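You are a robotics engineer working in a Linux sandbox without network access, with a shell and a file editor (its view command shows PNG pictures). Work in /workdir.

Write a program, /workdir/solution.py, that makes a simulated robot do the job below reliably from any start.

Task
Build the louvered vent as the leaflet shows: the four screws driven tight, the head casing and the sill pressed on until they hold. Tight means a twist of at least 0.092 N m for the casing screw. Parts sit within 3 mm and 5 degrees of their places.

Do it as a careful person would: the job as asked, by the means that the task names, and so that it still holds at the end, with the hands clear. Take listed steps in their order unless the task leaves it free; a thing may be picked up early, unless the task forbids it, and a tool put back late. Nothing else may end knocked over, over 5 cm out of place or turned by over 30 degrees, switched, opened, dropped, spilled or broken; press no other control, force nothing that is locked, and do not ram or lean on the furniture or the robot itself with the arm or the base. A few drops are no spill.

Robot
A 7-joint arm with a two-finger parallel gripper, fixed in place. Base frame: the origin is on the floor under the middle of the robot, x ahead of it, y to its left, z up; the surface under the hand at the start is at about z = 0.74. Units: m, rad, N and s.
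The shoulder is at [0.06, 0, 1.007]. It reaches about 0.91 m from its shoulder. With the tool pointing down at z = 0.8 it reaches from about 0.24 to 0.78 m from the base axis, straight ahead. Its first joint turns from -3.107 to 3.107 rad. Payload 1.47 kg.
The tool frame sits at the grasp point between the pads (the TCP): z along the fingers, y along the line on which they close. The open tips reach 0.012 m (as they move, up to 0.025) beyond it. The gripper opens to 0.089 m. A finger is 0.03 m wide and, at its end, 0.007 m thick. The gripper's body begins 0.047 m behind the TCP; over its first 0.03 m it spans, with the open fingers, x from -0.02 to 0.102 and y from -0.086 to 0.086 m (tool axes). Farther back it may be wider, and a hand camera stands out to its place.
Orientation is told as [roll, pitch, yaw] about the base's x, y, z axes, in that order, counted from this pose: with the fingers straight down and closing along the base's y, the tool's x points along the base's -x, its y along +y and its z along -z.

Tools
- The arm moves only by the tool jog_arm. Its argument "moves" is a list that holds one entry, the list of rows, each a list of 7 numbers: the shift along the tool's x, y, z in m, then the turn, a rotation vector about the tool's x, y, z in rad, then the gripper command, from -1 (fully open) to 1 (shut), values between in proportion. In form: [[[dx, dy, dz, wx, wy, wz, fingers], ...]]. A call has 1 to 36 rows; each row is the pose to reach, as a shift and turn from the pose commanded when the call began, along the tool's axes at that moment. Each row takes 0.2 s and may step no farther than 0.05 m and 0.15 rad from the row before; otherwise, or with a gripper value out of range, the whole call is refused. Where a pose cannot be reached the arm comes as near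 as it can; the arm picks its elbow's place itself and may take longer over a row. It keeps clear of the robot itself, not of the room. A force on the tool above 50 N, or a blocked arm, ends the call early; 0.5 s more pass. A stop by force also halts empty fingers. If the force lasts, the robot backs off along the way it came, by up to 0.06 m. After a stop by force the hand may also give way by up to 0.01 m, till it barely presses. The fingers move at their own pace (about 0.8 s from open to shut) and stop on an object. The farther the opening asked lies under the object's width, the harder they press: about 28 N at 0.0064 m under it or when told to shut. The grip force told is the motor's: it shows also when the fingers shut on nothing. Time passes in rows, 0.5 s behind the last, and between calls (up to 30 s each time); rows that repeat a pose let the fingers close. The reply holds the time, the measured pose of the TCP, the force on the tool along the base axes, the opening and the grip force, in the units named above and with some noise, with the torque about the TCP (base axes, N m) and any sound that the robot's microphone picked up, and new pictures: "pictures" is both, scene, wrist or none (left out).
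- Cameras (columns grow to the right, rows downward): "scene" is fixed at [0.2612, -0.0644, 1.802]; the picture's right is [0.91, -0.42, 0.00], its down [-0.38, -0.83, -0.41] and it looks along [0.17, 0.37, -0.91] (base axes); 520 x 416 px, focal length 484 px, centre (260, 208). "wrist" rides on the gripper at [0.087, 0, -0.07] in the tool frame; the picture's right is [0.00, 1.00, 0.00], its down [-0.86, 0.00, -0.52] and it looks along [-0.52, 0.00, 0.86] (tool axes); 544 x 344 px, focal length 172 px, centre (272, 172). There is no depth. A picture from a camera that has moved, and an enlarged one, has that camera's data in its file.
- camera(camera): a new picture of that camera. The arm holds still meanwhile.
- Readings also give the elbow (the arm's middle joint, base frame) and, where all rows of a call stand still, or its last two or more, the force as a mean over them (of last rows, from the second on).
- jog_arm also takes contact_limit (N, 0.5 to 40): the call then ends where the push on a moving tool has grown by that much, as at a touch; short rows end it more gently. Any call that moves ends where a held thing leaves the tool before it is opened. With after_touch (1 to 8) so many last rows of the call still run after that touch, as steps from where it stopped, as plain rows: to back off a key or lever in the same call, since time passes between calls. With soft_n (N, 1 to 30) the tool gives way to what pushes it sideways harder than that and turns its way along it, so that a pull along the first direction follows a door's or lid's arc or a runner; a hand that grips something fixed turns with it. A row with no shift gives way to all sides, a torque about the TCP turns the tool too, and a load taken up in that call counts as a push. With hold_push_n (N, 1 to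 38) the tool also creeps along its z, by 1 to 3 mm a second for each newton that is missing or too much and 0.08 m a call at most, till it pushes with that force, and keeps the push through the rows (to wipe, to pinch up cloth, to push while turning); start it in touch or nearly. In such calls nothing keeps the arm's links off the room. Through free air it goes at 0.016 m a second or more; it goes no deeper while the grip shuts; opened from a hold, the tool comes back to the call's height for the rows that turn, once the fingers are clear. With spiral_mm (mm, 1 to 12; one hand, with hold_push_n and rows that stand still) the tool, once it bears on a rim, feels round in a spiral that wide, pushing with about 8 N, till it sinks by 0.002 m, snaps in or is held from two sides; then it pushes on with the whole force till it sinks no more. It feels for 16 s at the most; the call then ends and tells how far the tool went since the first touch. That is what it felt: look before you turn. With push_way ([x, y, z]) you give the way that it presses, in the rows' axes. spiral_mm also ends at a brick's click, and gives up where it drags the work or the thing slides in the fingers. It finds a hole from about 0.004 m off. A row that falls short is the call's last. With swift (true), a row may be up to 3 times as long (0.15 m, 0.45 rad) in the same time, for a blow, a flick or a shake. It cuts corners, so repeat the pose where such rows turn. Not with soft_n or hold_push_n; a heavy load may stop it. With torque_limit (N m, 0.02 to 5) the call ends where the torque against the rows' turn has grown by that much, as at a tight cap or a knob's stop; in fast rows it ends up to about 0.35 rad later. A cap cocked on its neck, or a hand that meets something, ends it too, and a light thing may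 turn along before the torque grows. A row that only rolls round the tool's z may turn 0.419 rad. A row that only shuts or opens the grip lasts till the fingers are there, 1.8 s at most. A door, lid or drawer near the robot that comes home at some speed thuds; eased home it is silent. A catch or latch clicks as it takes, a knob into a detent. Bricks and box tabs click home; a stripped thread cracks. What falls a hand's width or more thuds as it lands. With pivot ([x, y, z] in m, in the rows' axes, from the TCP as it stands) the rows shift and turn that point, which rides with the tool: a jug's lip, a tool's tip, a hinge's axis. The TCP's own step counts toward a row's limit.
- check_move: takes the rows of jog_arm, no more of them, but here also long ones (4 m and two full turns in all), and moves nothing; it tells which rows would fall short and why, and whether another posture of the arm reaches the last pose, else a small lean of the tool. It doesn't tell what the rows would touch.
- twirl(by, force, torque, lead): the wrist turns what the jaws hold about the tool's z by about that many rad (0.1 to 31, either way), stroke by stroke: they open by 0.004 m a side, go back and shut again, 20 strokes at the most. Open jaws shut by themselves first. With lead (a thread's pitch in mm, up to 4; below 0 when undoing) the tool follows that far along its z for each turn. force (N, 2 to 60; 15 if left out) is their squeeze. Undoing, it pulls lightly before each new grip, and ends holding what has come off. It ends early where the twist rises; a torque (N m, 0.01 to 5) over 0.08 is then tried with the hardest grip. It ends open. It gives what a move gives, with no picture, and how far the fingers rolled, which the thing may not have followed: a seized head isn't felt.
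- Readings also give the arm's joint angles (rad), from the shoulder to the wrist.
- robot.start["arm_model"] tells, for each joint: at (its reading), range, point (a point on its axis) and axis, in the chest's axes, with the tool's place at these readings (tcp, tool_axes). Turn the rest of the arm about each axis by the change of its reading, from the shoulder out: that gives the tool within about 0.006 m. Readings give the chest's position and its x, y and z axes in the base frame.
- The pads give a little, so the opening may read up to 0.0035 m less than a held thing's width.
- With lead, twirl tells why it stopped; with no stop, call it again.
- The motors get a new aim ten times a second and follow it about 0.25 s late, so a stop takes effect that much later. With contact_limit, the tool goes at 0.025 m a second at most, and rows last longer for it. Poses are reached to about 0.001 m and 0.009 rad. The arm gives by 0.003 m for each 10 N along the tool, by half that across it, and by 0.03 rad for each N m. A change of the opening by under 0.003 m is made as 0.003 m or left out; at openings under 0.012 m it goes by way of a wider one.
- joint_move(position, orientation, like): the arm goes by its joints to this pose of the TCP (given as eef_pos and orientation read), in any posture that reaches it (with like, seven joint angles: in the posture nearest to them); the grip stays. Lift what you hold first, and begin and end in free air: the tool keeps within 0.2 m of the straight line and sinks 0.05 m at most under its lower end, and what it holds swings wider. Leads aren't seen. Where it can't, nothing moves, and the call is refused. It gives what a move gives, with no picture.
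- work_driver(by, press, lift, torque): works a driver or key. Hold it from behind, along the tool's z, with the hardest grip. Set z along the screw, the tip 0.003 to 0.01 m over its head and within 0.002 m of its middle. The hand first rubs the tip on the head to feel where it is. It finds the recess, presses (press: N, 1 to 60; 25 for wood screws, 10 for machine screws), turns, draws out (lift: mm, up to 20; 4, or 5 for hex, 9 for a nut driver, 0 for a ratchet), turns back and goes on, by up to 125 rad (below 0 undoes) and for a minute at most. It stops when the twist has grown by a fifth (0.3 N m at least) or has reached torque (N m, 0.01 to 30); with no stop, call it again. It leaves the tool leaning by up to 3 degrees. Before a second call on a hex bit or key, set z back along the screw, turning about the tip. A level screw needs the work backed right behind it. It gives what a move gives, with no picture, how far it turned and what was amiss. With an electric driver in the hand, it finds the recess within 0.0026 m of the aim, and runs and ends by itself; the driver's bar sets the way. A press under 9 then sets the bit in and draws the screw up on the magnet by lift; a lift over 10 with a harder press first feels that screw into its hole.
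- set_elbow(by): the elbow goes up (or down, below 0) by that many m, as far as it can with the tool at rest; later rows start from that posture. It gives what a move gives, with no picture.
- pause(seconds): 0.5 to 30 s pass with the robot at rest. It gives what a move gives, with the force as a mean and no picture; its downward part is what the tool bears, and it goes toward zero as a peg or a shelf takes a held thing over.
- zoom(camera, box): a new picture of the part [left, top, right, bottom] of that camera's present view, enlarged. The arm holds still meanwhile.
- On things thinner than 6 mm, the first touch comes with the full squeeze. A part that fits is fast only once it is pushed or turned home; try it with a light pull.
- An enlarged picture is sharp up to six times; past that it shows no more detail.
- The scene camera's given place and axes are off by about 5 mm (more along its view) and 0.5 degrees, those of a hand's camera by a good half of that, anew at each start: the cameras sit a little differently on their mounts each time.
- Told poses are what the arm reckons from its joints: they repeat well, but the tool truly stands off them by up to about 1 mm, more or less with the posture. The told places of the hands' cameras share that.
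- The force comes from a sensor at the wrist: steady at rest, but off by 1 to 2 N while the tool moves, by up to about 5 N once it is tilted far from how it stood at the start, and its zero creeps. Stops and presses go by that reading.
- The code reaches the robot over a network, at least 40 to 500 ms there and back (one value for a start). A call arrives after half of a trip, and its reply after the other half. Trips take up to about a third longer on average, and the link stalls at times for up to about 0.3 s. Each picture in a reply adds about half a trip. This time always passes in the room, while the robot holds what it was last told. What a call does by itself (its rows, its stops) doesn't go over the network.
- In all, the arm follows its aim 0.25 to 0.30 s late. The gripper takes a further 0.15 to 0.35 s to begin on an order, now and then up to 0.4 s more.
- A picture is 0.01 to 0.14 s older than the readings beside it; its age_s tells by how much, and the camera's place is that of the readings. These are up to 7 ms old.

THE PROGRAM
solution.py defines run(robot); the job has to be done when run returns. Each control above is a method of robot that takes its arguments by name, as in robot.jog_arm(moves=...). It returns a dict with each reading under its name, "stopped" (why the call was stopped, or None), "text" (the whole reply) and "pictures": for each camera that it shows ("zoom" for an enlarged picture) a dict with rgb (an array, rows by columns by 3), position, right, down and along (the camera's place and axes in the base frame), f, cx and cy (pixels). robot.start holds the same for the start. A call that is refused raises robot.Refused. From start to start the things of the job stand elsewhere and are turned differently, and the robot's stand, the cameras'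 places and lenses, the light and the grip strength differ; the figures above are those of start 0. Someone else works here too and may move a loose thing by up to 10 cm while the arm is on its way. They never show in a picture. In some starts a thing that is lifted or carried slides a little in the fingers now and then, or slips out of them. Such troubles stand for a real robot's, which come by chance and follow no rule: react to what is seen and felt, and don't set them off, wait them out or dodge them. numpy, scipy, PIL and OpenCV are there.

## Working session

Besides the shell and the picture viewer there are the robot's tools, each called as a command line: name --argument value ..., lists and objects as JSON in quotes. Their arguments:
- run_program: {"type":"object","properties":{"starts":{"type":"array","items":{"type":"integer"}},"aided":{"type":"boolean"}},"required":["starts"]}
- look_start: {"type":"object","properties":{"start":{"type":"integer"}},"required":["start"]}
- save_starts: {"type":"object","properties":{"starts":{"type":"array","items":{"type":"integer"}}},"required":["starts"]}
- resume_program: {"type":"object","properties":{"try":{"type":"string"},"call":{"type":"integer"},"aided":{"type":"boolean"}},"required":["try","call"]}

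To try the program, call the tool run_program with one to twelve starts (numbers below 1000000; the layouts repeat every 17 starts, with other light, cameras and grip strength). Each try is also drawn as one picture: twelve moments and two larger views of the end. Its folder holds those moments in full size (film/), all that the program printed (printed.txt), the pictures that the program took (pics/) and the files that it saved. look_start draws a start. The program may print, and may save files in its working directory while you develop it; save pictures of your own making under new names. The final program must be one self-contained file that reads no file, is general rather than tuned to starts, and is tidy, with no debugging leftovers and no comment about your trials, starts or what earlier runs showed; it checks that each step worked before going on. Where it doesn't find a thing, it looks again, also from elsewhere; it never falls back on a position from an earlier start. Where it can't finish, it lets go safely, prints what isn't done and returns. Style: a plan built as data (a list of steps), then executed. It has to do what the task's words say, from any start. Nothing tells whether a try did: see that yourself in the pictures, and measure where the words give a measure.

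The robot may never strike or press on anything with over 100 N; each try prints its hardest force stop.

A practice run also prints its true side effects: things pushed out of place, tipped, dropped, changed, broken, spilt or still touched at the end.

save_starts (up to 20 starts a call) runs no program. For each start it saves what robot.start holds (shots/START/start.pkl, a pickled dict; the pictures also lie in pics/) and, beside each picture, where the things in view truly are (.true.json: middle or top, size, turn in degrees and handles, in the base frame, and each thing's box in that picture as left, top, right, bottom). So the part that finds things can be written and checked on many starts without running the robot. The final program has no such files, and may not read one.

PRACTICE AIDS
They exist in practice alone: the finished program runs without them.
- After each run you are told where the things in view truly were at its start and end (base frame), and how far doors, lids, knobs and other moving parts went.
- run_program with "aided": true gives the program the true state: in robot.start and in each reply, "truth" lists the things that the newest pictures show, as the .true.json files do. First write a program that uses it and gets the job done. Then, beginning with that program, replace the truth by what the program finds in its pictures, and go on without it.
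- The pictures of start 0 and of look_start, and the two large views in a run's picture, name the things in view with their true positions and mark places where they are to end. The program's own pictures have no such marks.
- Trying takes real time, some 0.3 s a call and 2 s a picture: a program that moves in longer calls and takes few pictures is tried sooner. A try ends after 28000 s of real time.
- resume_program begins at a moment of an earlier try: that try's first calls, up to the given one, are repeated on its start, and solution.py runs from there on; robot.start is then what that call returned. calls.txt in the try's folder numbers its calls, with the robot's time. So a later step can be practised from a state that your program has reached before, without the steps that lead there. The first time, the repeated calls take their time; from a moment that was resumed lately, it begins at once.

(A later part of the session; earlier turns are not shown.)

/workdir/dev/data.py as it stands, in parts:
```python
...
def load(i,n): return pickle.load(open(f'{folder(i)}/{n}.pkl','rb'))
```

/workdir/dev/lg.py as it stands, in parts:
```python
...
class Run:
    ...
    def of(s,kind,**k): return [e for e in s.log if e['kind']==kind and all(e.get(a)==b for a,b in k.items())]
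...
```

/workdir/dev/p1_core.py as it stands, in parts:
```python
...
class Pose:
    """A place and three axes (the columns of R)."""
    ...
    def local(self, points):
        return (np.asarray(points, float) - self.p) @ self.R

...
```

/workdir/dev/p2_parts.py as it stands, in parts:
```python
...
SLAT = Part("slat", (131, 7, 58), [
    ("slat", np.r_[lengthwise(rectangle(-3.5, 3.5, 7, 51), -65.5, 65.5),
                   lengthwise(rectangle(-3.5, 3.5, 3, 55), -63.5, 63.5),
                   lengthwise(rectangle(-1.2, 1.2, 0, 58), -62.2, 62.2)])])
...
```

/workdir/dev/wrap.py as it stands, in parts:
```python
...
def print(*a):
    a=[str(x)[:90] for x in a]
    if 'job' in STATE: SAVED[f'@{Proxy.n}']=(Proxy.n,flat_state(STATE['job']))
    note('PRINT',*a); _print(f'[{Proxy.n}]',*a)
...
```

run_program --starts '[148,158,162,159,150,161,142,143]' --aided true

```text
start 148: the program ran to its end; ended at 696 s after 327 calls; force stops 0; side effects: none; picture: runs/112_start148/film.png
truly, at the start (base frame, m): louver slat middle [0.161, 0.373, 0.774], turned 45.0 degrees; louver slat middle [0.181, 0.393, 0.774], turned 45.0 degrees; louver slat middle [0.201, 0.413, 0.774], turned 45.0 degrees; louver slat middle [0.221, 0.433, 0.774], turned 45.0 degrees; louver slat middle [0.241, 0.452, 0.774], turned 45.0 degrees; louver slat middle [0.26, 0.472, 0.774], turned 45.0 degrees; louver slat middle [0.28, 0.492, 0.774], turned 45.0 degrees; louver slat middle [0.3, 0.512, 0.774], turned 45.0 degrees; louver slat middle [0.32, 0.532, 0.774], turned 45.0 degrees; side casing middle [0.302, 0.157, 0.746], turned -45.0 degrees; side casing middle [0.439, 0.146, 0.746], turned -42.0 degrees; head casing middle [0.587, -0.011, 0.755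], turned -49.0 degrees; dark sill middle [0.643, -0.035, 0.753], turned -45.0 degrees
truly, at the end (base frame, m): louver slat middle [0.577, 0.208, 0.767], turned 135.0 degrees; louver slat middle [0.419, 0.366, 0.767], turned 135.0 degrees; louver slat middle [0.557, 0.227, 0.767], turned -45.0 degrees; louver slat middle [0.538, 0.247, 0.767], turned -45.0 degrees; louver slat middle [0.518, 0.267, 0.767], turned -45.0 degrees; louver slat middle [0.498, 0.287, 0.767], turned -45.0 degrees; louver slat middle [0.478, 0.306, 0.767], turned -45.0 degrees; louver slat middle [0.458, 0.326, 0.767], turned -45.0 degrees; louver slat middle [0.439, 0.346, 0.767], turned -45.0 degrees; side casing middle [0.302, 0.157, 0.746], turned -45.0 degrees; side casing middle [0.439, 0.146, 0.746], turned -42.0 degrees; head casing middle [0.587, -0.011, 0.755], turned -49.0 degrees; dark sill middle [0.643, -0.035, 0.753], turned -45.0 degrees; casing screw middle [0.613, 0.113, 0.743], turned 97.0 degrees; casing screw middle [0.726, -0.18, 0.743], turned -11.0 degrees; casing screw middle [0.626, -0.133, 0.743], turned -117.0 degrees
truly, parts that move: way bar (green end pushed in: it drives in; red: o slides from -5 (shut) to 5 (open) mm: 5 at the start, 5 to 5 on the way, 5 at the end; electric cross screwdriver shaft turns from 0 (shut) to 360 (open) degrees: -0 at the start, -0 to -0 on the way, -0 at the end
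[224] slat 8: the slat does not go into its grooves
[241] slat 8: the arm was stopped on its way: stopped in row 19: the arm was blocked (arm near t
[327] exit

start 158: the program ran to its end; ended at 483 s after 224 calls; force stops 0; side effects: none; picture: runs/112_start158/film.png
truly, at the start (base frame, m): louver slat middle [0.161, 0.444, 0.774], turned 45.0 degrees; louver slat middle [0.181, 0.464, 0.774], turned 45.0 degrees; louver slat middle [0.201, 0.484, 0.774], turned 45.0 degrees; louver slat middle [0.221, 0.503, 0.774], turned 45.0 degrees; louver slat middle [0.241, 0.523, 0.774], turned 45.0 degrees; louver slat middle [0.26, 0.543, 0.774], turned 45.0 degrees; louver slat middle [0.28, 0.563, 0.774], turned 45.0 degrees; louver slat middle [0.3, 0.583, 0.774], turned 45.0 degrees; louver slat middle [0.32, 0.602, 0.774], turned 45.0 degrees; side casing middle [0.328, 0.215, 0.746], turned -47.0 degrees; side casing middle [0.345, 0.295, 0.746], turned -48.0 degrees; head casing middle [0.591, 0.105, 0.755], turned -45.0 degrees; dark sill middle [0.695, 0.054, 0.753], turned -45.0 degrees; vent frame middle [0.499, 0.357, 0.769], turned -45.0 degrees
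truly, at the end (base frame, m): louver slat middle [0.419, 0.438, 0.767], turned -45.0 degrees; louver slat middle [0.578, 0.279, 0.767], turned -45.0 degrees; louver slat middle [0.558, 0.298, 0.767], turned -45.0 degrees; louver slat middle [0.538, 0.319, 0.767], turned -45.0 degrees; louver slat middle [0.518, 0.338, 0.767], turned -45.0 degrees; louver slat middle [0.499, 0.358, 0.767], turned -45.0 degrees; louver slat middle [0.478, 0.378, 0.767], turned -45.0 degrees; louver slat middle [0.459, 0.397, 0.767], turned -45.0 degrees; louver slat middle [0.439, 0.418, 0.767], turned -45.0 degrees; side casing middle [0.328, 0.215, 0.746], turned -47.0 degrees; side casing middle [0.345, 0.295, 0.746], turned -48.0 degrees; head casing middle [0.591, 0.105, 0.755], turned -45.0 degrees; dark sill middle [0.695, 0.054, 0.753], turned -45.0 degrees; casing screw middle [0.683, -0.151, 0.743], turned 60.0 degrees; casing screw middle [0.697, -0.082, 0.743], turned 103.0 degrees; casing screw middle [0.616, 0.051, 0.743], turned 103.0 degrees
truly, parts that move: way bar (green end pushed in: it drives in; red: o slides from -5 (shut) to 5 (open) mm: 5 at the start, 5 to 5 on the way, 5 at the end
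[224] exit

start 162: the program ran to its end; ended at 449 s after 243 calls; force stops 0; side effects: none; picture: runs/112_start162/film.png
truly, at the start (base frame, m): louver slat middle [0.378, 0.15, 0.774], turned 0.0 degrees; louver slat middle [0.406, 0.15, 0.774], turned 0.0 degrees; louver slat middle [0.434, 0.15, 0.774], turned 0.0 degrees; louver slat middle [0.462, 0.15, 0.774], turned 0.0 degrees; louver slat middle [0.49, 0.15, 0.774], turned 0.0 degrees; louver slat middle [0.518, 0.15, 0.774], turned 0.0 degrees; louver slat middle [0.546, 0.15, 0.774], turned 0.0 degrees; louver slat middle [0.574, 0.15, 0.774], turned 0.0 degrees; louver slat middle [0.602, 0.15, 0.774], turned 0.0 degrees; side casing middle [0.346, -0.115, 0.746], turned -91.0 degrees; side casing middle [0.409, -0.129, 0.746], turned -87.0 degrees; head casing middle [0.43, -0.404, 0.755], turned -90.0 degrees; dark sill middle [0.402, -0.501, 0.753], turned 92.0 degrees; casing screw middle [0.521, -0.606, 0.743], turned -66.0 degrees; casing screw middle [0.549, -0.46, 0.743], turned -164.0 degrees; casing screw middle [0.348, -0.312, 0.743], turned -171.0 degrees
truly, at the end (base frame, m): louver slat middle [0.555, -0.037, 0.767], turned 90.0 degrees; louver slat middle [0.555, -0.261, 0.767], turned 90.0 degrees; louver slat middle [0.555, -0.233, 0.767], turned -90.0 degrees; louver slat middle [0.554, -0.205, 0.767], turned -90.0 degrees; louver slat middle [0.555, -0.177, 0.767], turned -90.0 degrees; louver slat middle [0.555, -0.149, 0.767], turned -90.0 degrees; louver slat middle [0.555, -0.121, 0.767], turned -90.0 degrees; louver slat middle [0.555, -0.093, 0.767], turned -90.0 degrees; louver slat middle [0.555, -0.065, 0.767], turned -90.0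 degrees; side casing middle [0.346, -0.115, 0.746], turned -91.0 degrees; side casing middle [0.409, -0.129, 0.746], turned -87.0 degrees; head casing middle [0.43, -0.404, 0.755], turned -90.0 degrees; dark sill middle [0.402, -0.501, 0.753], turned 92.0 degrees; casing screw middle [0.521, -0.606, 0.743], turned -66.0 degrees; casing screw middle [0.549, -0.46, 0.743], turned -164.0 degrees; casing screw middle [0.348, -0.312, 0.743], turned -171.0 degrees
[243] exit

start 159: the program ran to its end; ended at 420 s after 230 calls; force stops 0; side effects: none; picture: runs/112_start159/film.png
truly, at the start (base frame, m): louver slat middle [0.091, 0.515, 0.774], turned 45.0 degrees; louver slat middle [0.11, 0.535, 0.774], turned 45.0 degrees; louver slat middle [0.13, 0.554, 0.774], turned 45.0 degrees; louver slat middle [0.15, 0.574, 0.774], turned 45.0 degrees; louver slat middle [0.17, 0.594, 0.774], turned 45.0 degrees; louver slat middle [0.19, 0.614, 0.774], turned 45.0 degrees; louver slat middle [0.209, 0.634, 0.774], turned 45.0 degrees; louver slat middle [0.229, 0.653, 0.774], turned 45.0 degrees; louver slat middle [0.249, 0.673, 0.774], turned 45.0 degrees; side casing middle [0.197, 0.334, 0.746], turned -47.0 degrees; side casing middle [0.365, 0.277, 0.746], turned -50.0 degrees; head casing middle [0.54, 0.151, 0.755], turned -43.0 degrees; dark sill middle [0.56, 0.09, 0.753], turned -46.0 degrees; vent frame middle [0.428, 0.428, 0.769], turned -45.0 degrees
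truly, at the end (base frame, m): louver slat middle [0.348, 0.508, 0.767], turned -45.0 degrees; louver slat middle [0.506, 0.349, 0.767], turned -45.0 degrees; louver slat middle [0.487, 0.369, 0.767], turned -45.0 degrees; louver slat middle [0.467, 0.389, 0.767], turned -45.0 degrees; louver slat middle [0.448, 0.409, 0.767], turned -45.0 degrees; louver slat middle [0.428, 0.429, 0.767], turned -45.0 degrees; louver slat middle [0.408, 0.448, 0.767], turned -45.0 degrees; louver slat middle [0.388, 0.469, 0.767], turned -45.0 degrees; louver slat middle [0.369, 0.489, 0.767], turned -45.0 degrees; side casing middle [0.197, 0.334, 0.746], turned -47.0 degrees; side casing middle [0.365, 0.277, 0.746], turned -50.0 degrees; head casing middle [0.54, 0.151, 0.755], turned -43.0 degrees; dark sill middle [0.56, 0.09, 0.753], turned -46.0 degrees; casing screw middle [0.732, 0.144, 0.743], turned -61.0 degrees; casing screw middle [0.736, 0.049, 0.743], turned -173.0 degrees; casing screw middle [0.624, -0.048, 0.743], turned -136.0 degrees
truly, parts that move: way bar (green end pushed in: it drives in; red: o slides from -5 (shut) to 5 (open) mm: 5 at the start, 5 to 5 on the way, 5 at the end
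[230] exit

start 150: the program ran to its end; ended at 453 s after 238 calls; force stops 0; side effects: none; picture: runs/112_start150/film.png
truly, at the start (base frame, m): louver slat middle [0.232, 0.515, 0.774], turned 45.0 degrees; louver slat middle [0.252, 0.535, 0.774], turned 45.0 degrees; louver slat middle [0.272, 0.554, 0.774], turned 45.0 degrees; louver slat middle [0.291, 0.574, 0.774], turned 45.0 degrees; louver slat middle [0.311, 0.594, 0.774], turned 45.0 degrees; louver slat middle [0.331, 0.614, 0.774], turned 45.0 degrees; louver slat middle [0.351, 0.633, 0.774], turned 45.0 degrees; louver slat middle [0.371, 0.653, 0.774], turned 45.0 degrees; louver slat middle [0.39, 0.673, 0.774], turned 45.0 degrees; side casing middle [0.426, 0.254, 0.746], turned -41.0 degrees; side casing middle [0.458, 0.363, 0.746], turned -41.0 degrees; head casing middle [0.659, 0.18, 0.755], turned 154.0 degrees; dark sill middle [0.765, 0.113, 0.753], turned -43.0 degrees
truly, at the end (base frame, m): louver slat middle [0.49, 0.508, 0.767], turned -45.0 degrees; louver slat middle [0.648, 0.349, 0.767], turned -45.0 degrees; louver slat middle [0.628, 0.369, 0.767], turned -45.0 degrees; louver slat middle [0.608, 0.389, 0.767], turned -45.0 degrees; louver slat middle [0.588, 0.408, 0.767], turned -45.0 degrees; louver slat middle [0.569, 0.429, 0.767], turned -45.0 degrees; louver slat middle [0.55, 0.449, 0.767], turned -45.0 degrees; louver slat middle [0.529, 0.468, 0.767], turned -45.0 degrees; louver slat middle [0.509, 0.488, 0.767], turned -45.0 degrees; side casing middle [0.426, 0.254, 0.746], turned -41.0 degrees; side casing middle [0.458, 0.363, 0.746], turned -41.0 degrees; head casing middle [0.659, 0.18, 0.755], turned 154.0 degrees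; dark sill middle [0.765, 0.113, 0.753], turned -43.0 degrees; casing screw middle [0.661, 0.007, 0.743], turned -91.0 degrees; casing screw middle [0.724, -0.026, 0.743], turned 28.0 degrees; casing screw middle [0.589, 0.237, 0.743], turned 170.0 degrees
truly, parts that move: way bar (green end pushed in: it drives in; red: o slides from -5 (shut) to 5 (open) mm: 5 at the start, 5 to 5 on the way, 5 at the end
[238] exit

start 161: the program ran to its end; ended at 450 s after 230 calls; force stops 0; side effects: none; picture: runs/112_start161/film.png
truly, at the start (base frame, m): louver slat middle [0.428, 0.45, 0.774], turned 0.0 degrees; louver slat middle [0.456, 0.45, 0.774], turned 0.0 degrees; louver slat middle [0.484, 0.45, 0.774], turned 0.0 degrees; louver slat middle [0.512, 0.45, 0.774], turned 0.0 degrees; louver slat middle [0.54, 0.45, 0.774], turned 0.0 degrees; louver slat middle [0.568, 0.45, 0.774], turned 0.0 degrees; louver slat middle [0.596, 0.45, 0.774], turned 0.0 degrees; louver slat middle [0.624, 0.45, 0.774], turned 0.0 degrees; louver slat middle [0.652, 0.45, 0.774], turned 0.0 degrees; side casing middle [0.366, 0.27, 0.746], turned 92.0 degrees; side casing middle [0.45, 0.17, 0.746], turned -99.0 degrees; head casing middle [0.515, -0.089, 0.755], turned -100.0 degrees; dark sill middle [0.381, -0.256, 0.753], turned 11.0 degrees; casing screw middle [0.461, -0.223, 0.743], turned 162.0 degrees
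truly, at the end (base frame, m): louver slat middle [0.605, 0.263, 0.767], turned -90.0 degrees; louver slat middle [0.605, 0.039, 0.767], turned -90.0 degrees; louver slat middle [0.604, 0.067, 0.767], turned -90.0 degrees; louver slat middle [0.605, 0.095, 0.767], turned -90.0 degrees; louver slat middle [0.605, 0.123, 0.767], turned -90.0 degrees; louver slat middle [0.605, 0.151, 0.767], turned -90.0 degrees; louver slat middle [0.604, 0.179, 0.767], turned -90.0 degrees; louver slat middle [0.605, 0.207, 0.767], turned -90.0 degrees; louver slat middle [0.604, 0.235, 0.767], turned -90.0 degrees; side casing middle [0.366, 0.27, 0.746], turned 92.0 degrees; side casing middle [0.45, 0.17, 0.746], turned -99.0 degrees; head casing middle [0.515, -0.089, 0.755], turned -100.0 degrees; dark sill middle [0.381, -0.256, 0.753], turned 11.0 degrees; casing screw middle [0.461, -0.223, 0.743], turned 162.0 degrees; casing screw middle [0.411, -0.003, 0.743], turned 147.0 degrees; casing screw middle [0.656, -0.347, 0.743], turned 16.0 degrees
truly, parts that move: way bar (green end pushed in: it drives in; red: o slides from -5 (shut) to 5 (open) mm: 5 at the start, 5 to 5 on the way, 5 at the end
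[230] exit

start 142: the program ran to its end; ended at 412 s after 227 calls; force stops 0; side effects: none; picture: runs/112_start142/film.png
truly, at the start (base frame, m): louver slat middle [0.091, 0.515, 0.774], turned 45.0 degrees; louver slat middle [0.11, 0.535, 0.774], turned 45.0 degrees; louver slat middle [0.13, 0.554, 0.774], turned 45.0 degrees; louver slat middle [0.15, 0.574, 0.774], turned 45.0 degrees; louver slat middle [0.17, 0.594, 0.774], turned 45.0 degrees; louver slat middle [0.19, 0.614, 0.774], turned 45.0 degrees; louver slat middle [0.209, 0.634, 0.774], turned 45.0 degrees; louver slat middle [0.229, 0.653, 0.774], turned 45.0 degrees; louver slat middle [0.249, 0.673, 0.774], turned 45.0 degrees; side casing middle [0.197, 0.334, 0.746], turned -47.0 degrees; side casing middle [0.365, 0.277, 0.746], turned -50.0 degrees; head casing middle [0.54, 0.151, 0.755], turned -43.0 degrees; dark sill middle [0.56, 0.09, 0.753], turned -46.0 degrees; vent frame middle [0.428, 0.428, 0.769], turned -45.0 degrees
truly, at the end (base frame, m): louver slat middle [0.348, 0.508, 0.767], turned -45.0 degrees; louver slat middle [0.507, 0.349, 0.767], turned -45.0 degrees; louver slat middle [0.487, 0.369, 0.767], turned -45.0 degrees; louver slat middle [0.468, 0.389, 0.767], turned -45.0 degrees; louver slat middle [0.448, 0.409, 0.767], turned -45.0 degrees; louver slat middle [0.428, 0.429, 0.767], turned -45.0 degrees; louver slat middle [0.408, 0.449, 0.767], turned -45.0 degrees; louver slat middle [0.388, 0.469, 0.767], turned -45.0 degrees; louver slat middle [0.369, 0.488, 0.767], turned -45.0 degrees; side casing middle [0.197, 0.334, 0.746], turned -47.0 degrees; side casing middle [0.365, 0.277, 0.746], turned -50.0 degrees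; head casing middle [0.54, 0.151, 0.755], turned -43.0 degrees; dark sill middle [0.56, 0.09, 0.753], turned -46.0 degrees; casing screw middle [0.732, 0.144, 0.743], turned -61.0 degrees; casing screw middle [0.736, 0.049, 0.743], turned -173.0 degrees; casing screw middle [0.624, -0.048, 0.743], turned -136.0 degrees
truly, parts that move: way bar (green end pushed in: it drives in; red: o slides from -5 (shut) to 5 (open) mm: 5 at the start, 5 to 5 on the way, 5 at the end
[227] exit

start 143: the program ran to its end; ended at 458 s after 226 calls; force stops 0; side effects: none; picture: runs/112_start143/film.png
truly, at the start (base frame, m): louver slat middle [0.126, 0.409, 0.774], turned 45.0 degrees; louver slat middle [0.146, 0.428, 0.774], turned 45.0 degrees; louver slat middle [0.166, 0.448, 0.774], turned 45.0 degrees; louver slat middle [0.185, 0.468, 0.774], turned 45.0 degrees; louver slat middle [0.205, 0.488, 0.774], turned 45.0 degrees; louver slat middle [0.225, 0.508, 0.774], turned 45.0 degrees; louver slat middle [0.245, 0.527, 0.774], turned 45.0 degrees; louver slat middle [0.265, 0.547, 0.774], turned 45.0 degrees; louver slat middle [0.284, 0.567, 0.774], turned 45.0 degrees; side casing middle [0.306, 0.164, 0.746], turned -45.0 degrees; side casing middle [0.34, 0.254, 0.746], turned -48.0 degrees; head casing middle [0.555, 0.053, 0.755], turned -45.0 degrees; dark sill middle [0.654, 0.06, 0.753], turned -47.0 degrees; vent frame middle [0.463, 0.322, 0.769], turned -45.0 degrees; vent leaflet middle [0.588, 0.598, 0.873], turned -42.0 degrees
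truly, at the end (base frame, m): louver slat middle [0.384, 0.402, 0.767], turned -45.0 degrees; louver slat middle [0.542, 0.243, 0.767], turned -45.0 degrees; louver slat middle [0.523, 0.264, 0.767], turned -45.0 degrees; louver slat middle [0.502, 0.283, 0.767], turned -45.0 degrees; louver slat middle [0.483, 0.303, 0.767], turned -45.0 degrees; louver slat middle [0.463, 0.322, 0.767], turned -45.0 degrees; louver slat middle [0.443, 0.342, 0.767], turned -45.0 degrees; louver slat middle [0.424, 0.363, 0.767], turned -45.0 degrees; louver slat middle [0.403, 0.382, 0.767], turned -45.0 degrees; side casing middle [0.306, 0.164, 0.746], turned -45.0 degrees; side casing middle [0.34, 0.254, 0.746], turned -48.0 degrees; head casing middle [0.555, 0.053, 0.755], turned -45.0 degrees; dark sill middle [0.654, 0.06, 0.753], turned -47.0 degrees; casing screw middle [0.765, -0.02, 0.743], turned 21.0 degrees; casing screw middle [0.483, 0.128, 0.743], turned -41.0 degrees; casing screw middle [0.474, 0.055, 0.743], turned -121.0 degrees
truly, parts that move: way bar (green end pushed in: it drives in; red: o slides from -5 (shut) to 5 (open) mm: 5 at the start, 5 to 5 on the way, 5 at the end
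[226] exit
```

```bash
cd /workdir/dev; cat > t79.py <<'E'
__name__='x'; exec(open('/workdir/dev/lg.py').read())
import re
for d in sorted(glob.glob('/workdir/runs/112_*')):
    r=Run(d.split('/')[-1]); t=open(d+'/log.txt').read()
    print(d[-8:])
    for e in r.of('hover'):
        pose=Pose(*e['pose']); fr=Pose(*e['frame']); c=pose@SLAT.middle
        ts=[x for x in e['truth'] if 'slat' in x['name']]; x=min(ts,key=lambda x:np.linalg.norm(c-x['centre']))
        k=t.split('[%d]    HOVER'%e['n'])[1]; fe=[float(a) for a in re.findall(r'feel short (-?[\d.]+)',k)[:7]]
        n=next((i for i,a in enumerate(fe) if a<6.5),6)+1
        f=[a for a in e['truth'] if 'frame' in a['name']]
        print('  ',e['step'],pose.R.T@(x['centre']-c)*1000,'dyaw %.0f'%((x['yaw']-np.degrees(fr.yaw)+45)%90-45),'tilt',x['tilt'],'span %.0f'%(np.diff(x['foot_top_z'])[0]*1000),'fr',fr.local(f[0]['centre'])[:2]*1000 if f else '',np.round(fe[:n]))
E
python3 t79.py
```

```text
start142
   slat 1 [ 0.9 -0.8  1.2] dyaw -0 tilt 45 span 46 fr [1. 1.] [-0.]
   slat 2 [ 0.2 -0.7  0.5] dyaw -0 tilt 45 span 46 fr [1. 1.] [-0.]
   slat 3 [  0.2  -0.3 -14.5] dyaw -1 tilt 45 span 47 fr [0.8 1. ] [-0.]
   slat 4 [ 0.1 -1.   0.5] dyaw -0 tilt 45 span 47 fr [0.8 1. ] [-1.]
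   slat 5 [ 0.1 -0.5  1.3] dyaw -1 tilt 45 span 47 fr [1.6 0.3] [-0.]
   slat 6 [ 0.4 -1.1  1.5] dyaw -0 tilt 45 span 46 fr [1.6 0.3] [0.]
   slat 7 [ 0.1 -0.8  1.2] dyaw -1 tilt 45 span 46 fr [0.8 1. ] [1.]
   slat 8 [ 0.6 -1.   0.7] dyaw -0 tilt 45 span 47 fr  [-1.]
   slat 9 [ 0.7 -0.6  1.3] dyaw -0 tilt 45 span 46 fr [0.8 1. ] [-1.]
start143
   slat 1 [0.4 0.5 0.2] dyaw 0 tilt 45 span 46 fr [-1. -0.] [-0.]
   slat 2 [0.9 0.5 0.3] dyaw 0 tilt 45 span 46 fr [-1. -0.] [-1.]
   slat 3 [ 0.5  0.9 -1.2] dyaw 0 tilt 45 span 47 fr [-0.6 -0.3] [-0.]
   slat 4 [ 0.5  0.7 -0.1] dyaw 0 tilt 45 span 46 fr [-0.6 -0.3] [-1.]
   slat 5 [ 0.6  1.2 -0.4] dyaw 0 tilt 45 span 47 fr [-0.6 -0.3] [-0.]
   slat 6 [1.4 0.8 0.9] dyaw -1 tilt 45 span 47 fr [-0.6 -0.3] [-1.]
   slat 7 [ 0.4  0.7 -0.3] dyaw 0 tilt 45 span 46 fr [-0.6 -0.3] [-0.]
   slat 8 [1.3 0.9 1.1] dyaw 0 tilt 45 span 46 fr  [-0.]
   slat 9 [0.7 0.5 0.7] dyaw 0 tilt 45 span 46 fr [-0.6 -0.3] [-0.]
start148
   slat 1 [ 0.   0.4 -1.6] dyaw 0 tilt 45 span 46 fr [-0.8 -0.4] [-0.]
   slat 2 [-0.5  0.4 -0.8] dyaw -1 tilt 45 span 46 fr [-2.2 -0.4] [-0.]
   slat 3 [-0.   0.3 -0.6] dyaw -1 tilt 45 span 46 fr [-0.9 -0.2] [0.]
   slat 4 [ 0.  -0.5 -3.9] dyaw -1 tilt 45 span 46 fr [-0.9 -0.2] [17. 18.  0.]
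   slat 5 [ 0.1  0.3 -1.4] dyaw -1 tilt 44 span 46 fr [-0.9 -1.6] [-0.]
   slat 6 [ 0.4  0.4 -0.8] dyaw -1 tilt 45 span 46 fr  [1.]
   slat 7 [ 1.7  0.5 -2. ] dyaw -1 tilt 45 span 47 fr  [22. 16.  1.]
   slat 8 [ 2.   0.2 -1.7] dyaw -1 tilt 45 span 47 fr  [17. 10.  9. 16. 16. 15. 16.]
   slat 8 [-0.2  0.9 -0.6] dyaw 1 tilt 137 span 49 fr [-0.9 -1.6] [24. 16. -0.]
   slat 9 [ -1.4   0.4 -15.2] dyaw -1 tilt 45 span 52 fr  [1.]
start150
   slat 1 [0.  0.6 2. ] dyaw -0 tilt 45 span 46 fr [-0.9 -0.1] [8. 6.]
   slat 2 [1.5 0.4 1.4] dyaw 1 tilt 45 span 46 fr [-0.2  0.6] [-1.]
   slat 3 [-0.2  0.3  1.7] dyaw -0 tilt 45 span 46 fr [-0.9  0.3] [-0.]
   slat 4 [0.5 0.7 1.8] dyaw 1 tilt 45 span 47 fr [-0.9  0.3] [-1.]
   slat 5 [0.1 0.2 1.6] dyaw -0 tilt 45 span 46 fr [-2.3  0.3] [25. -1.]
   slat 6 [ 1.  -0.2  1.6] dyaw -0 tilt 45 span 47 fr [-2.3  0.3] [19. 16.  1.]
   slat 7 [0.2 0.7 1.6] dyaw 1 tilt 45 span 46 fr [-1.6 -0.4] [0.]
   slat 8 [-0.3  0.6  1.6] dyaw -0 tilt 45 span 46 fr  [-0.]
   slat 9 [1.5 0.7 3.1] dyaw -0 tilt 45 span 46 fr [-2.3  0.3] [12. 10. -0.]
start158
   slat 1 [-0.2 -0.   0.2] dyaw -0 tilt 45 span 47 fr [0.4 0. ] [0.]
   slat 2 [-0.7  0.1 -0.6] dyaw -0 tilt 45 span 46 fr [-1.  0.] [-0.]
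   slat 3 [ 0.4  0.  -0.6] dyaw -0 tilt 45 span 46 fr [-0.4 -0.1] [-1.]
   slat 4 [ 0.1  0.5 -0.7] dyaw -0 tilt 45 span 46 fr [-0.4 -0.1] [-0.]
   slat 5 [ 0.  -0.1 -1.3] dyaw -0 tilt 45 span 47 fr [-0.4 -0.1] [-0.]
   slat 6 [-0.2 -0.1 -0.6] dyaw 1 tilt 45 span 47 fr [-0.4 -0.1] [-1.]
   slat 7 [ 0.6 -0.3 -7.7] dyaw -0 tilt 45 span 46 fr [-0.4 -0.1] [0.]
   slat 8 [ 0.3 -0.5 -6.6] dyaw -0 tilt 45 span 47 fr  [-0.]
   slat 9 [ 0.1 -0.3 -1. ] dyaw 1 tilt 45 span 46 fr [-0.4 -0.1] [-0.]
start159
   slat 1 [ 0.   0.4 -0.9] dyaw -0 tilt 45 span 46 fr [-0.5 -0.1] [-1.]
   slat 2 [ 0.3  0.8 -0.9] dyaw -0 tilt 45 span 47 fr [-0.5 -0.1] [-0.]
   slat 3 [-0.4 -0.3 -1. ] dyaw -0 tilt 45 span 47 fr [ 0.1 -0.4] [-0.]
   slat 4 [-0.1  0.  -1.3] dyaw -0 tilt 45 span 47 fr [ 0.1 -0.4] [-0.]
   slat 5 [ 0.8 -0.3 -0.7] dyaw -1 tilt 45 span 46 fr [ 0.1 -0.4] [-0.]
   slat 6 [-0.  -0.5 -1.1] dyaw -0 tilt 45 span 46 fr [ 0.1 -0.4] [-0.]
   slat 7 [ 1.2  0.2 -0.6] dyaw -0 tilt 45 span 47 fr [ 0.1 -0.4] [-0.]
   slat 8 [ 0.8  0.2 -2.8] dyaw -0 tilt 45 span 47 fr  [15. 10. -1.]
   slat 9 [ 0.4  0.5 -1.1] dyaw -0 tilt 45 span 46 fr [ 0.1 -0.4] [-1.]
start161
   slat 1 [-1.5  0.5  0.2] dyaw 0 tilt 45 span 46 fr [-0.2 -0.1] [0.]
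   slat 2 [-1.1  0.5 -0.2] dyaw 0 tilt 45 span 46 fr [-1.2 -0.1] [-0.]
   slat 3 [-0.6  1.  -0.3] dyaw 0 tilt 45 span 47 fr [-0.4 -0.5] [-0.]
   slat 4 [-0.   1.  -0.2] dyaw 0 tilt 45 span 46 fr [-0.4 -0.5] [-0.]
   slat 5 [ 0.4  0.2 -0.4] dyaw 0 tilt 45 span 46 fr [-0.4 -0.5] [-0.]
   slat 6 [-0.1  0.8 -1.1] dyaw 0 tilt 45 span 47 fr [0.6 0.5] [-0.]
   slat 7 [-0.6  0.8 -6.3] dyaw 0 tilt 45 span 46 fr [-0.4  0.5] [-0.]
   slat 8 [-0.2  0.4 -2.9] dyaw 0 tilt 45 span 47 fr  [-0.]
   slat 9 [-0.4  0.3 -0.3] dyaw 0 tilt 45 span 46 fr [-0.4  0.5] [-0.]
start162
   slat 1 [-0.8  0.8 -5.4] dyaw 0 tilt 45 span 47 fr  [0.]
   slat 2 [-0.8  1.1 -0.5] dyaw 0 tilt 45 span 46 fr  [0.]
   slat 3 [ 0.   1.3 -0.5] dyaw 0 tilt 45 span 46 fr  [-0.]
   slat 4 [-0.4  0.6  0.1] dyaw 0 tilt 45 span 46 fr  [0.]
   slat 5 [-0.3  1.2 -0. ] dyaw 0 tilt 45 span 46 fr  [-0.]
   slat 6 [-0.7  0.6 -5.3] dyaw 0 tilt 44 span 48 fr  [-1.]
   slat 7 [ 0.6  0.4 -4.6] dyaw 0 tilt 45 span 47 fr  [-0.]
   slat 8 [  0.7   0.7 -13.5] dyaw 0 tilt 45 span 46 fr  [0.]
   slat 9 [0.4 1.1 0.1] dyaw 0 tilt 45 span 47 fr  [14.  1.]
```

```bash
cd /workdir/runs; grep -h "FOLLOW" 0[6-9]*/log.txt 1*/log.txt | grep -v "left the tool" | cut -c1-260 | sed 's/; the commanded pose is now the measured one//' | tail -40; python3 -c "
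import pickle
s=pickle.load(open('/workdir/shots/1/start.pkl','rb')); print(s['arm_model']['range'])" 
```

```text
[655]    FOLLOW fell short q [ 45.  48.   6. 168.  -4.  98. -26.] want [ 51.  47.   0. 166.  -0. 101. -28.] off (np.float64(0.015611854470241576), np.float64(0.002)) t: 1298.4 | eef_pos: [0.5737, 0.2838, 0.8684] | orientation: [0.002, 0.002, -2.358] | force: [
[537]    FOLLOW fell short q [ 80.  26.   9. 201.  -4.  88.  12.] want [ 88.  25.   0. 199.  -0.  91.  10.] off (np.float64(0.011814397995666071), np.float64(0.0030000000000000005)) t: 1007.0 | eef_pos: [0.3869, 0.3959, 0.8685] | orientation: [0.003, -0.005, -
[568]    FOLLOW fell short q [ 16.  45.  17. 174.  -9.  96. -42.] want [ 31.  43.   0. 172.  -0.  99. -47.] off (np.float64(0.015714324675276427), np.float64(0.0030000000000000005)) t: 1064.2 | eef_pos: [0.6082, 0.1744, 0.8672] | orientation: [0.0, 0.002, -2.3
[453]    FOLLOW fell short q [ 117.   65.   10.  100.  -53.  172. -115.] want [ 123.   65.    0.  100.  -48.  170. -120.] off (np.float64(0.008080031735120006), np.float64(0.021945885617399595)) t: 922.7 | eef_pos: [0.3686, 0.5173, 1.0264] | orientation: [-0.0
[467]    FOLLOW fell short q [  84.   40.    4.  149.  -56.  134. -133.] want [  88.   40.    0.  147.  -54.  136. -135.] off (np.float64(0.008059740782903746), np.float64(0.006527448720041491)) t: 950.8 | eef_pos: [0.5172, 0.3698, 0.9996] | orientation: [0.00
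[542]    FOLLOW fell short q [103.  37.  14. 185.  -6.  93.  41.] want [116.  35.   0. 184.   0.  95.  37.] off (np.float64(0.011407453703609833), np.float64(0.0020000000000000005)) t: 1090.5 | eef_pos: [0.2815, 0.5034, 0.8699] | orientation: [0.0, -0.004, -2.
[572]    FOLLOW fell short q [ 72.  29. -16. 197.   6.  88. -26.] want [ 57.  27.   0. 195.  -0.  92. -21.] off (np.float64(0.014816882263148382), np.float64(0.0)) t: 1141.0 | eef_pos: [0.5023, 0.2824, 0.8694] | orientation: [0.002, 0.001, -2.358] | force: [-0
[552]    FOLLOW fell short q [  75.   90.   10.   93.  -99.  124. -152.] want [  79.   88.    0.   94.  -91.  121. -156.] off (np.float64(0.00836483193035821), np.float64(0.007082121222699571)) t: 1006.2 | eef_pos: [0.6892, 0.4095, 0.9743] | orientation: [-0.0
[645]    FOLLOW fell short q [ 84.  81.  15. 115. -12. 119.  20.] want [ 93.  80.   0. 112.  -0. 122.  15.] off (np.float64(0.015532224567009026), np.float64(0.0020000000000000005)) t: 1160.6 | eef_pos: [0.4596, 0.5375, 0.8657] | orientation: [0.004, -0.002, -
[676]    FOLLOW fell short q [ 40.  97.  15.  88. -13. 129. -26.] want [ 47.  96.   0.  84.  -1. 133. -31.] off (np.float64(0.02193399188474367), np.float64(0.007810244874517302)) t: 1215.2 | eef_pos: [0.6811, 0.317, 0.8623] | orientation: [0.002, -0.002, -2.3
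[577]    FOLLOW fell short q [ -2.   6.  15. 226.  -1.  82.  14.] want [ 13.   5.   0. 225.  -0.  85.  13.] off (np.float64(0.009855455342093566), np.float64(0.0019999999999999996)) t: 1073.9 | eef_pos: [0.5053, 0.0568, 0.8715] | orientation: [0.0, 0.0, 3.138]
[609]    FOLLOW fell short q [-76.  26.  25. 201.  -8.  88. -46.] want [-52.  23.   0. 200.  -0.  91. -52.] off (np.float64(0.015037619492459697), np.float64(0.0038958991654530276)) t: 1127.5 | eef_pos: [0.5038, -0.2546, 0.8694] | orientation: [-0.002, -0.003,
[580]    FOLLOW fell short q [ 57.  28.  33. 200. -11.  89.  18.] want [ 88.  25.   0. 198.   0.  91.   9.] off (np.float64(0.009813256340277706), np.float64(0.0031622775415829445)) t: 1058.5 | eef_pos: [0.3893, 0.3974, 0.8716] | orientation: [-0.001, -0.002, 
[612]    FOLLOW fell short q [ -2.  48.  38. 173. -21.  98. -33.] want [ 31.  44.   0. 170.  -1. 100. -47.] off (np.float64(0.01668951766828515), np.float64(0.005099019309305014)) t: 1119.8 | eef_pos: [0.6085, 0.1763, 0.8679] | orientation: [0.0, 0.0, -2.361] 
[567]    FOLLOW fell short q [ 81.  66.  29. 143. -20. 108.  35.] want [102.  62.   0. 142.   0. 110.  24.] off (np.float64(0.015038616957685984), np.float64(0.005000000000000002)) t: 1113.7 | eef_pos: [0.3877, 0.5379, 0.8661] | orientation: [-0.002, -0.003, -
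[594]    FOLLOW fell short q [ 44.  66.  12. 141.  -9. 107. -21.] want [ 53.  64.   0. 138.  -0. 112. -26.] off (np.float64(0.017902234497402858), np.float64(0.002236067902964182)) t: 1159.6 | eef_pos: [0.6096, 0.3185, 0.8662] | orientation: [0.002, 0.004, -2.
[557]    FOLLOW fell short q [121.  70. -16. 135.  11. 110.  26.] want [110.  68.   0. 132.   0. 113.  31.] off (np.float64(0.01653148511174961), np.float64(0.004242639891623843)) t: 1077.2 | eef_pos: [0.3527, 0.573, 0.8638] | orientation: [0.001, 0.0, -2.358]
[588]    FOLLOW fell short q [ 84.  64. -32. 148.  21. 106. -30.] want [ 60.  60.   0. 145.  -0. 109. -18.] off (np.float64(0.01923408432964772), np.float64(0.0022360679029641826)) t: 1125.8 | eef_pos: [0.5731, 0.3524, 0.864] | orientation: [0.003, -0.002, -2.
[562]    FOLLOW fell short q [120.  59.   0. 152.  -0. 104.  42.] want [120.  57.   0. 150.   0. 107.  42.] off (np.float64(0.01270787157631053), np.float64(0.002828426889044058)) t: 1004.4 | eef_pos: [0.2829, 0.5747, 0.8689] | orientation: [0.0, 0.002, -2.356
[598]    FOLLOW fell short q [ 89.  43. -25. 178.  13.  95. -20.] want [ 67.  40.   0. 176.   0.  98. -11.] off (np.float64(0.016136294494090136), np.float64(0.0019999999999999996)) t: 1056.6 | eef_pos: [0.5025, 0.3536, 0.8683] | orientation: [0.0, 0.002, -2.3
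[586]    FOLLOW fell short q [ 87.  61.  10. 148.  -6. 106.  20.] want [ 94.  59.   0. 147.   0. 108.  16.] off (np.float64(0.01190084030646578), np.float64(0.0028284268890438886)) t: 1033.7 | eef_pos: [0.4251, 0.5037, 0.8692] | orientation: [-0.002, -0.002, -
[623]    FOLLOW fell short q [ 46.  72.  -1. 131.   1. 112. -33.] want [ 45.  70.   0. 128.  -0. 116. -33.] off (np.float64(0.019041270965983462), np.float64(0.0022360679029641835)) t: 1080.6 | eef_pos: [0.6452, 0.2839, 0.8653] | orientation: [0.002, 0.0, -2.3
[613]    FOLLOW fell short q [ 78.  42.  11. 178.  -5.  94.  12.] want [ 87.  40.   0. 177.   0.  97.   9.] off (np.float64(0.015905030650709254), np.float64(0.0019999999999999996)) t: 1090.3 | eef_pos: [0.4246, 0.4324, 0.8655] | orientation: [-0.002, 0.0, -2.
[644]    FOLLOW fell short q [ 16.  62.  25. 149. -17. 105. -34.] want [ 35.  59.   0. 146.  -1. 108. -43.] off (np.float64(0.016700000000000062), np.float64(0.004123105463927196)) t: 1148.4 | eef_pos: [0.6446, 0.2119, 0.868] | orientation: [0.003, 0.004, -2.3
[652]    FOLLOW fell short q [ 85.  28.  14. 198.  -5.  88.  24.] want [ 98.  27.   0. 196.  -0.  91.  20.] off (np.float64(0.00971905345185429), np.float64(0.003317679671849265)) t: 1127.7 | eef_pos: [0.3527, 0.4328, 0.8712] | orientation: [0.004, 0.005, -2.3
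[695]    FOLLOW fell short q [ 37.  39.   3. 183.  -1.  92. -38.] want [ 39.  37.   0. 181.   0.  97. -39.] off (np.float64(0.018057685344473152), np.float64(0.004472135358714546)) t: 1193.6 | eef_pos: [0.5726, 0.2119, 0.8661] | orientation: [-0.004, -0.002, -
[244]    FOLLOW stopped in row 19: the arm was blocked (arm near the robot's body) q [192.  73.  -2. 139. -82. 159. 214.] want [194.  73.   0. 139. -88. 161. 226.] off (np.float64(0.014209658007683552), np.float64(0.
[619]    FOLLOW fell short q [ 81.  44.  17. 175.  -9.  96.  23.] want [ 96.  42.   0. 173.  -0.  98.  17.] off (np.float64(0.012104131526053408), np.float64(0.001999999999999999)) t: 1317.9 | eef_pos: [0.3881, 0.4688, 0.8687] | orientation: [-0.002, 0.002, -2
[650]    FOLLOW fell short q [ 46.  54.  -5. 160.   3. 100. -38.] want [ 42.  52.   0. 157.   0. 105. -36.] off (np.float64(0.018646447382812688), np.float64(0.003605550859438728)) t: 1371.8 | eef_pos: [0.609, 0.2469, 0.8651] | orientation: [-0.003, 0.0, -2.35
[482]    FOLLOW fell short q [ 103.   74.   32.   97.  -72.  159. -131.] want [ 120.   72.    0.   97.  -51.  153. -140.] off (np.float64(0.008373793239813142), np.float64(0.004465031396428231)) t: 843.7 | eef_pos: [0.4058, 0.5538, 1.0002] | orientation: [0.0,
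[501]    FOLLOW fell short q [  72.   62.   24.  116.  -66.  148. -134.] want [  87.   60.    0.  117.  -52.  143. -141.] off (np.float64(0.008288406719654235), np.float64(0.00952957248711871)) t: 873.5 | eef_pos: [0.5539, 0.406, 1.0002] | orientation: [-0.002
[601]    FOLLOW fell short q [ 85.  54.  34. 162. -20. 101.  46.] want [113.  50.   0. 161.   0. 103.  34.] off (np.float64(0.011407015385279436), np.float64(0.0028284268890437472)) t: 1020.9 | eef_pos: [0.3174, 0.5393, 0.8701] | orientation: [-0.002, 0.002, -
[631]    FOLLOW fell short q [ 52.  44.   8. 174.  -4.  95. -17.] want [ 59.  42.   0. 172.   0.  99. -20.] off (np.float64(0.015505482901219237), np.float64(0.0031622775415829445)) t: 1062.7 | eef_pos: [0.5382, 0.3185, 0.869] | orientation: [-0.003, 0.007, -2
[601]    FOLLOW fell short q [ 76.  30.  24. 197.  -9.  88.  25.] want [ 98.  27.   0. 195.   0.  92.  19.] off (np.float64(0.013348782716038177), np.float64(0.002)) t: 982.3 | eef_pos: [0.3531, 0.4327, 0.8679] | orientation: [-0.002, -0.002, -2.355] | force: 
[632]    FOLLOW fell short q [ 46.  39.  -8. 182.   3.  94. -41.] want [ 40.  37.   0. 180.  -0.  97. -39.] off (np.float64(0.014901677757890242), np.float64(0.0009999999999999994)) t: 1024.8 | eef_pos: [0.5739, 0.213, 0.8693] | orientation: [0.002, -0.003, -2
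[572]    FOLLOW fell short q [ 61.  62. -13. 146.   9. 106.  46.] want [ 51.  61.   0. 144.   0. 109.  51.] off (np.float64(0.012842507543311036), np.float64(0.0009999999999999998)) t: 1067.2 | eef_pos: [0.6043, 0.3072, 0.8678] | orientation: [-0.002, -0.002, 
[604]    FOLLOW fell short q [ 35.  38. -40. 188.  18.  92. -13.] want [ -1.  34.   0. 185.   0.  95.  -1.] off (np.float64(0.015157176518072343), np.float64(0.0009999999999999994)) t: 1114.5 | eef_pos: [0.6051, -0.0044, 0.8684] | orientation: [0.001, 0.004, -
[835]    FOLLOW fell short q [ -1.  20.   3. 209.  -1.  86.   2.] want [  1.  19.   0. 207.  -0.  88.   2.] off (np.float64(0.01228413611126155), np.float64(0.008463365044937296)) t: 1739.2 | eef_pos: [0.5545, 0.0067, 0.8696] | orientation: [0.0, -0.002, -3.14
[866]    FOLLOW fell short q [-52.  47.  -4. 170.   2.  97. -56.] want [-55.  45.   0. 169.  -0. 100. -55.] off (np.float64(0.016004061984383856), np.float64(0.006082762283699582)) t: 1794.3 | eef_pos: [0.5557, -0.3057, 0.8686] | orientation: [0.002, -0.002, 3
[241]    FOLLOW stopped in row 19: the arm was blocked (arm near the robot's body) q [194.  52. -20. 173. -63. 153. 198.] want [187.  52.   0. 172. -83. 158. 239.] off (np.float64(0.0420450867136551), np.float64(0.35
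[[-3.05433, 3.05433], [-2.02458, 2.05949], [-3.05433, 3.05433], [-0.05236, 3.15905], [-3.05433, 3.05433], [-1.65806, 3.10669], [-3.05433, 3.05433]]
```

```bash
cd /workdir/runs; awk '/== slat 8/,/== slat 9/' 112_start148/log.txt | cut -c1-210 | grep -v "   fit\|   hole\|search\|jog_arm {'contact" | head -70
```

```text
[199] == slat 8 t 381.3
[204]    feel short -0.6 tcp [-291.8 -150.    66.1] q [0.8 0.1 0.3 2.5 0.7 0.5 1.4]
[205]    shut slat True 6.8 tool z [-34.   0. -94.]
[208]    HOVER [ 2.   0.2 -1.7] -46.0 45
[211]    feel short 16.9 tcp [177.4  -7.1  93. ] q [ 0.1  0.7 -0.2  1.5  0.9  1.4  2.1]
[213]    feel short 9.9 tcp [172.   -8.4  88.6] q [ 0.1  0.7 -0.2  1.5  0.9  1.4  2.1]
[215]    feel short 8.8 tcp [171.6  -9.7  87.3] q [ 0.1  0.7 -0.2  1.5  0.9  1.4  2. ]
[217]    feel short 15.9 tcp [176.5  -4.7  92.5] q [ 0.1  0.7 -0.2  1.5  0.9  1.4  2.1]
[219]    feel short 16.4 tcp [177.4  -6.4  92.4] q [ 0.1  0.7 -0.2  1.5  0.9  1.4  2.1]
[221]    feel short 14.9 tcp [176.  -11.8  91.5] q [ 0.1  0.7 -0.2  1.5  0.9  1.4  2. ]
[223]    feel short 15.8 tcp [175.9  -1.3  93. ] q [ 0.1  0.7 -0.2  1.5  0.9  1.4  2.1]
[224] PRINT slat 8: the slat does not go into its grooves
[229]    feel short 1.6 tcp [-327.2  -57.3   62.5] q [ 1.1  0.9  0.6  1.6 -1.3  1.8 -2. ]
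[235]    UNWIND [-0.2 -0.1  0.7  2.5  1.2  1.2 -2.4] [ 0.4 -0.1  0.   2.5  1.2  1.1 -2.3] took 1.6999999999999886
[241]     jog_arm {} stop: stopped in row 19: the arm was blocked (arm near the robot's body); the commanded pose is now the measured one [] F [-0.8, -0.2, -0.5] M [-0.02, -0.09, 0.04] gap 0.0853 z 0.8912
[241]    FOLLOW stopped in row 19: the arm was blocked (arm near the robot's body); the commanded pose is now the measured one q [194.  52. -20. 173. -63. 153. 198.] want [187.  52.   0. 172. -83. 158. 239.] of
[241] PRINT slat 8: the arm was stopped on its way: stopped in row 19: the arm was blocked (arm near t
[253]    FITS ['0.98 -0.0']
[253]    SURVEY slat 1.3219825989222815 0.9819810710436703 [-306.3  -53.5   29.1] [[-0.  0. -1.]
 [ 1.  0. -0.]
 [ 0. -1. -0.]]
[253]    GRIP 0.325 0.067 [ 0.  0. -1.] [ 0. 18. 29.] None
[256]    feel short 0.1 tcp [-306.1  -53.6   47.3] q [ 1.4  0.4 -0.2  2.1  0.1  0.7  0.3]
[257]    shut slat True 58.0 tool z [   2.    0. -100.]
[257]    draw out [(array([0., 0., 3.]), np.float64(0.0)), (array([ 0.,  0., 78.]), np.float64(0.0))] 0.03900000000000013 [0.8 0.7 1.9]
[258]    feel short 0.3 tcp [-306.   -52.9   49.9] q [ 1.4  0.4 -0.2  2.1  0.1  0.7  0.3]
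[259]    feel short -0.1 tcp [-306.1  -53.3  125.3] q [ 1.4  0.2 -0.2  2.1  0.   0.9  0.4]
[262]    feel short 6.1 tcp [-354.3  -51.3   49.8] q [ 1.1  0.4  0.2  2.  -0.1  0.7 -2.6]
[276]    FITS ['1.00 0.0']
[276]    SURVEY slat 1.432119798705391 0.9993244041723974 [-354.2  -50.8   28.9] [[ 0. -0.  1.]
 [ 1. -0. -0.]
 [ 0.  1.  0.]]
[276]    GRIP 0.625 0.06502369792476596 [ 0.3 -0.  -1. ] [ 0.  10.3 33.6] (0, 0.024)
[280]    feel short 0.2 tcp [-358.8  -50.7   39.3] q [ 1.2  0.6  0.2  1.8 -0.4  1.  -2.3]
[281]    shut slat True 56.1 tool z [ 30.   0. -96.]
[281]    draw out [(array([0., 0., 3.]), np.float64(0.0)), (array([ 0.,  0., 78.]), np.float64(0.0))] 0.03900000000000002 [ 0.  -0.6  2.6]
[282]    feel short 0.3 tcp [-359.2  -50.7   41.7] q [ 1.2  0.6  0.2  1.8 -0.4  1.  -2.3]
[283]    feel short -0.1 tcp [-358.9  -51.   117.1] q [ 1.2  0.4  0.2  1.8 -0.3  1.1 -2.3]
[286]    HOVER [-0.2  0.9 -0.6] 136.0 137
[289]    feel short 24.0 tcp [-74.1   0.4  81. ] q [ 1.3  0.4 -0.4  2.  -0.5  0.9  0.5]
[291]    feel short 16.5 tcp [-80.5  -0.5  76.7] q [ 1.3  0.4 -0.4  2.  -0.5  0.9  0.5]
[293]    feel short -0.2 tcp [-91.2  -2.   63.8] q [ 1.3  0.5 -0.4  2.  -0.5  0.8  0.5]
[299]    feel short 5.2 tcp [-80.4   4.8  72.4] q [ 0.6  0.3  0.   2.2  1.   0.5 -0.9]
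[300] == slat 9 t 639.2
```

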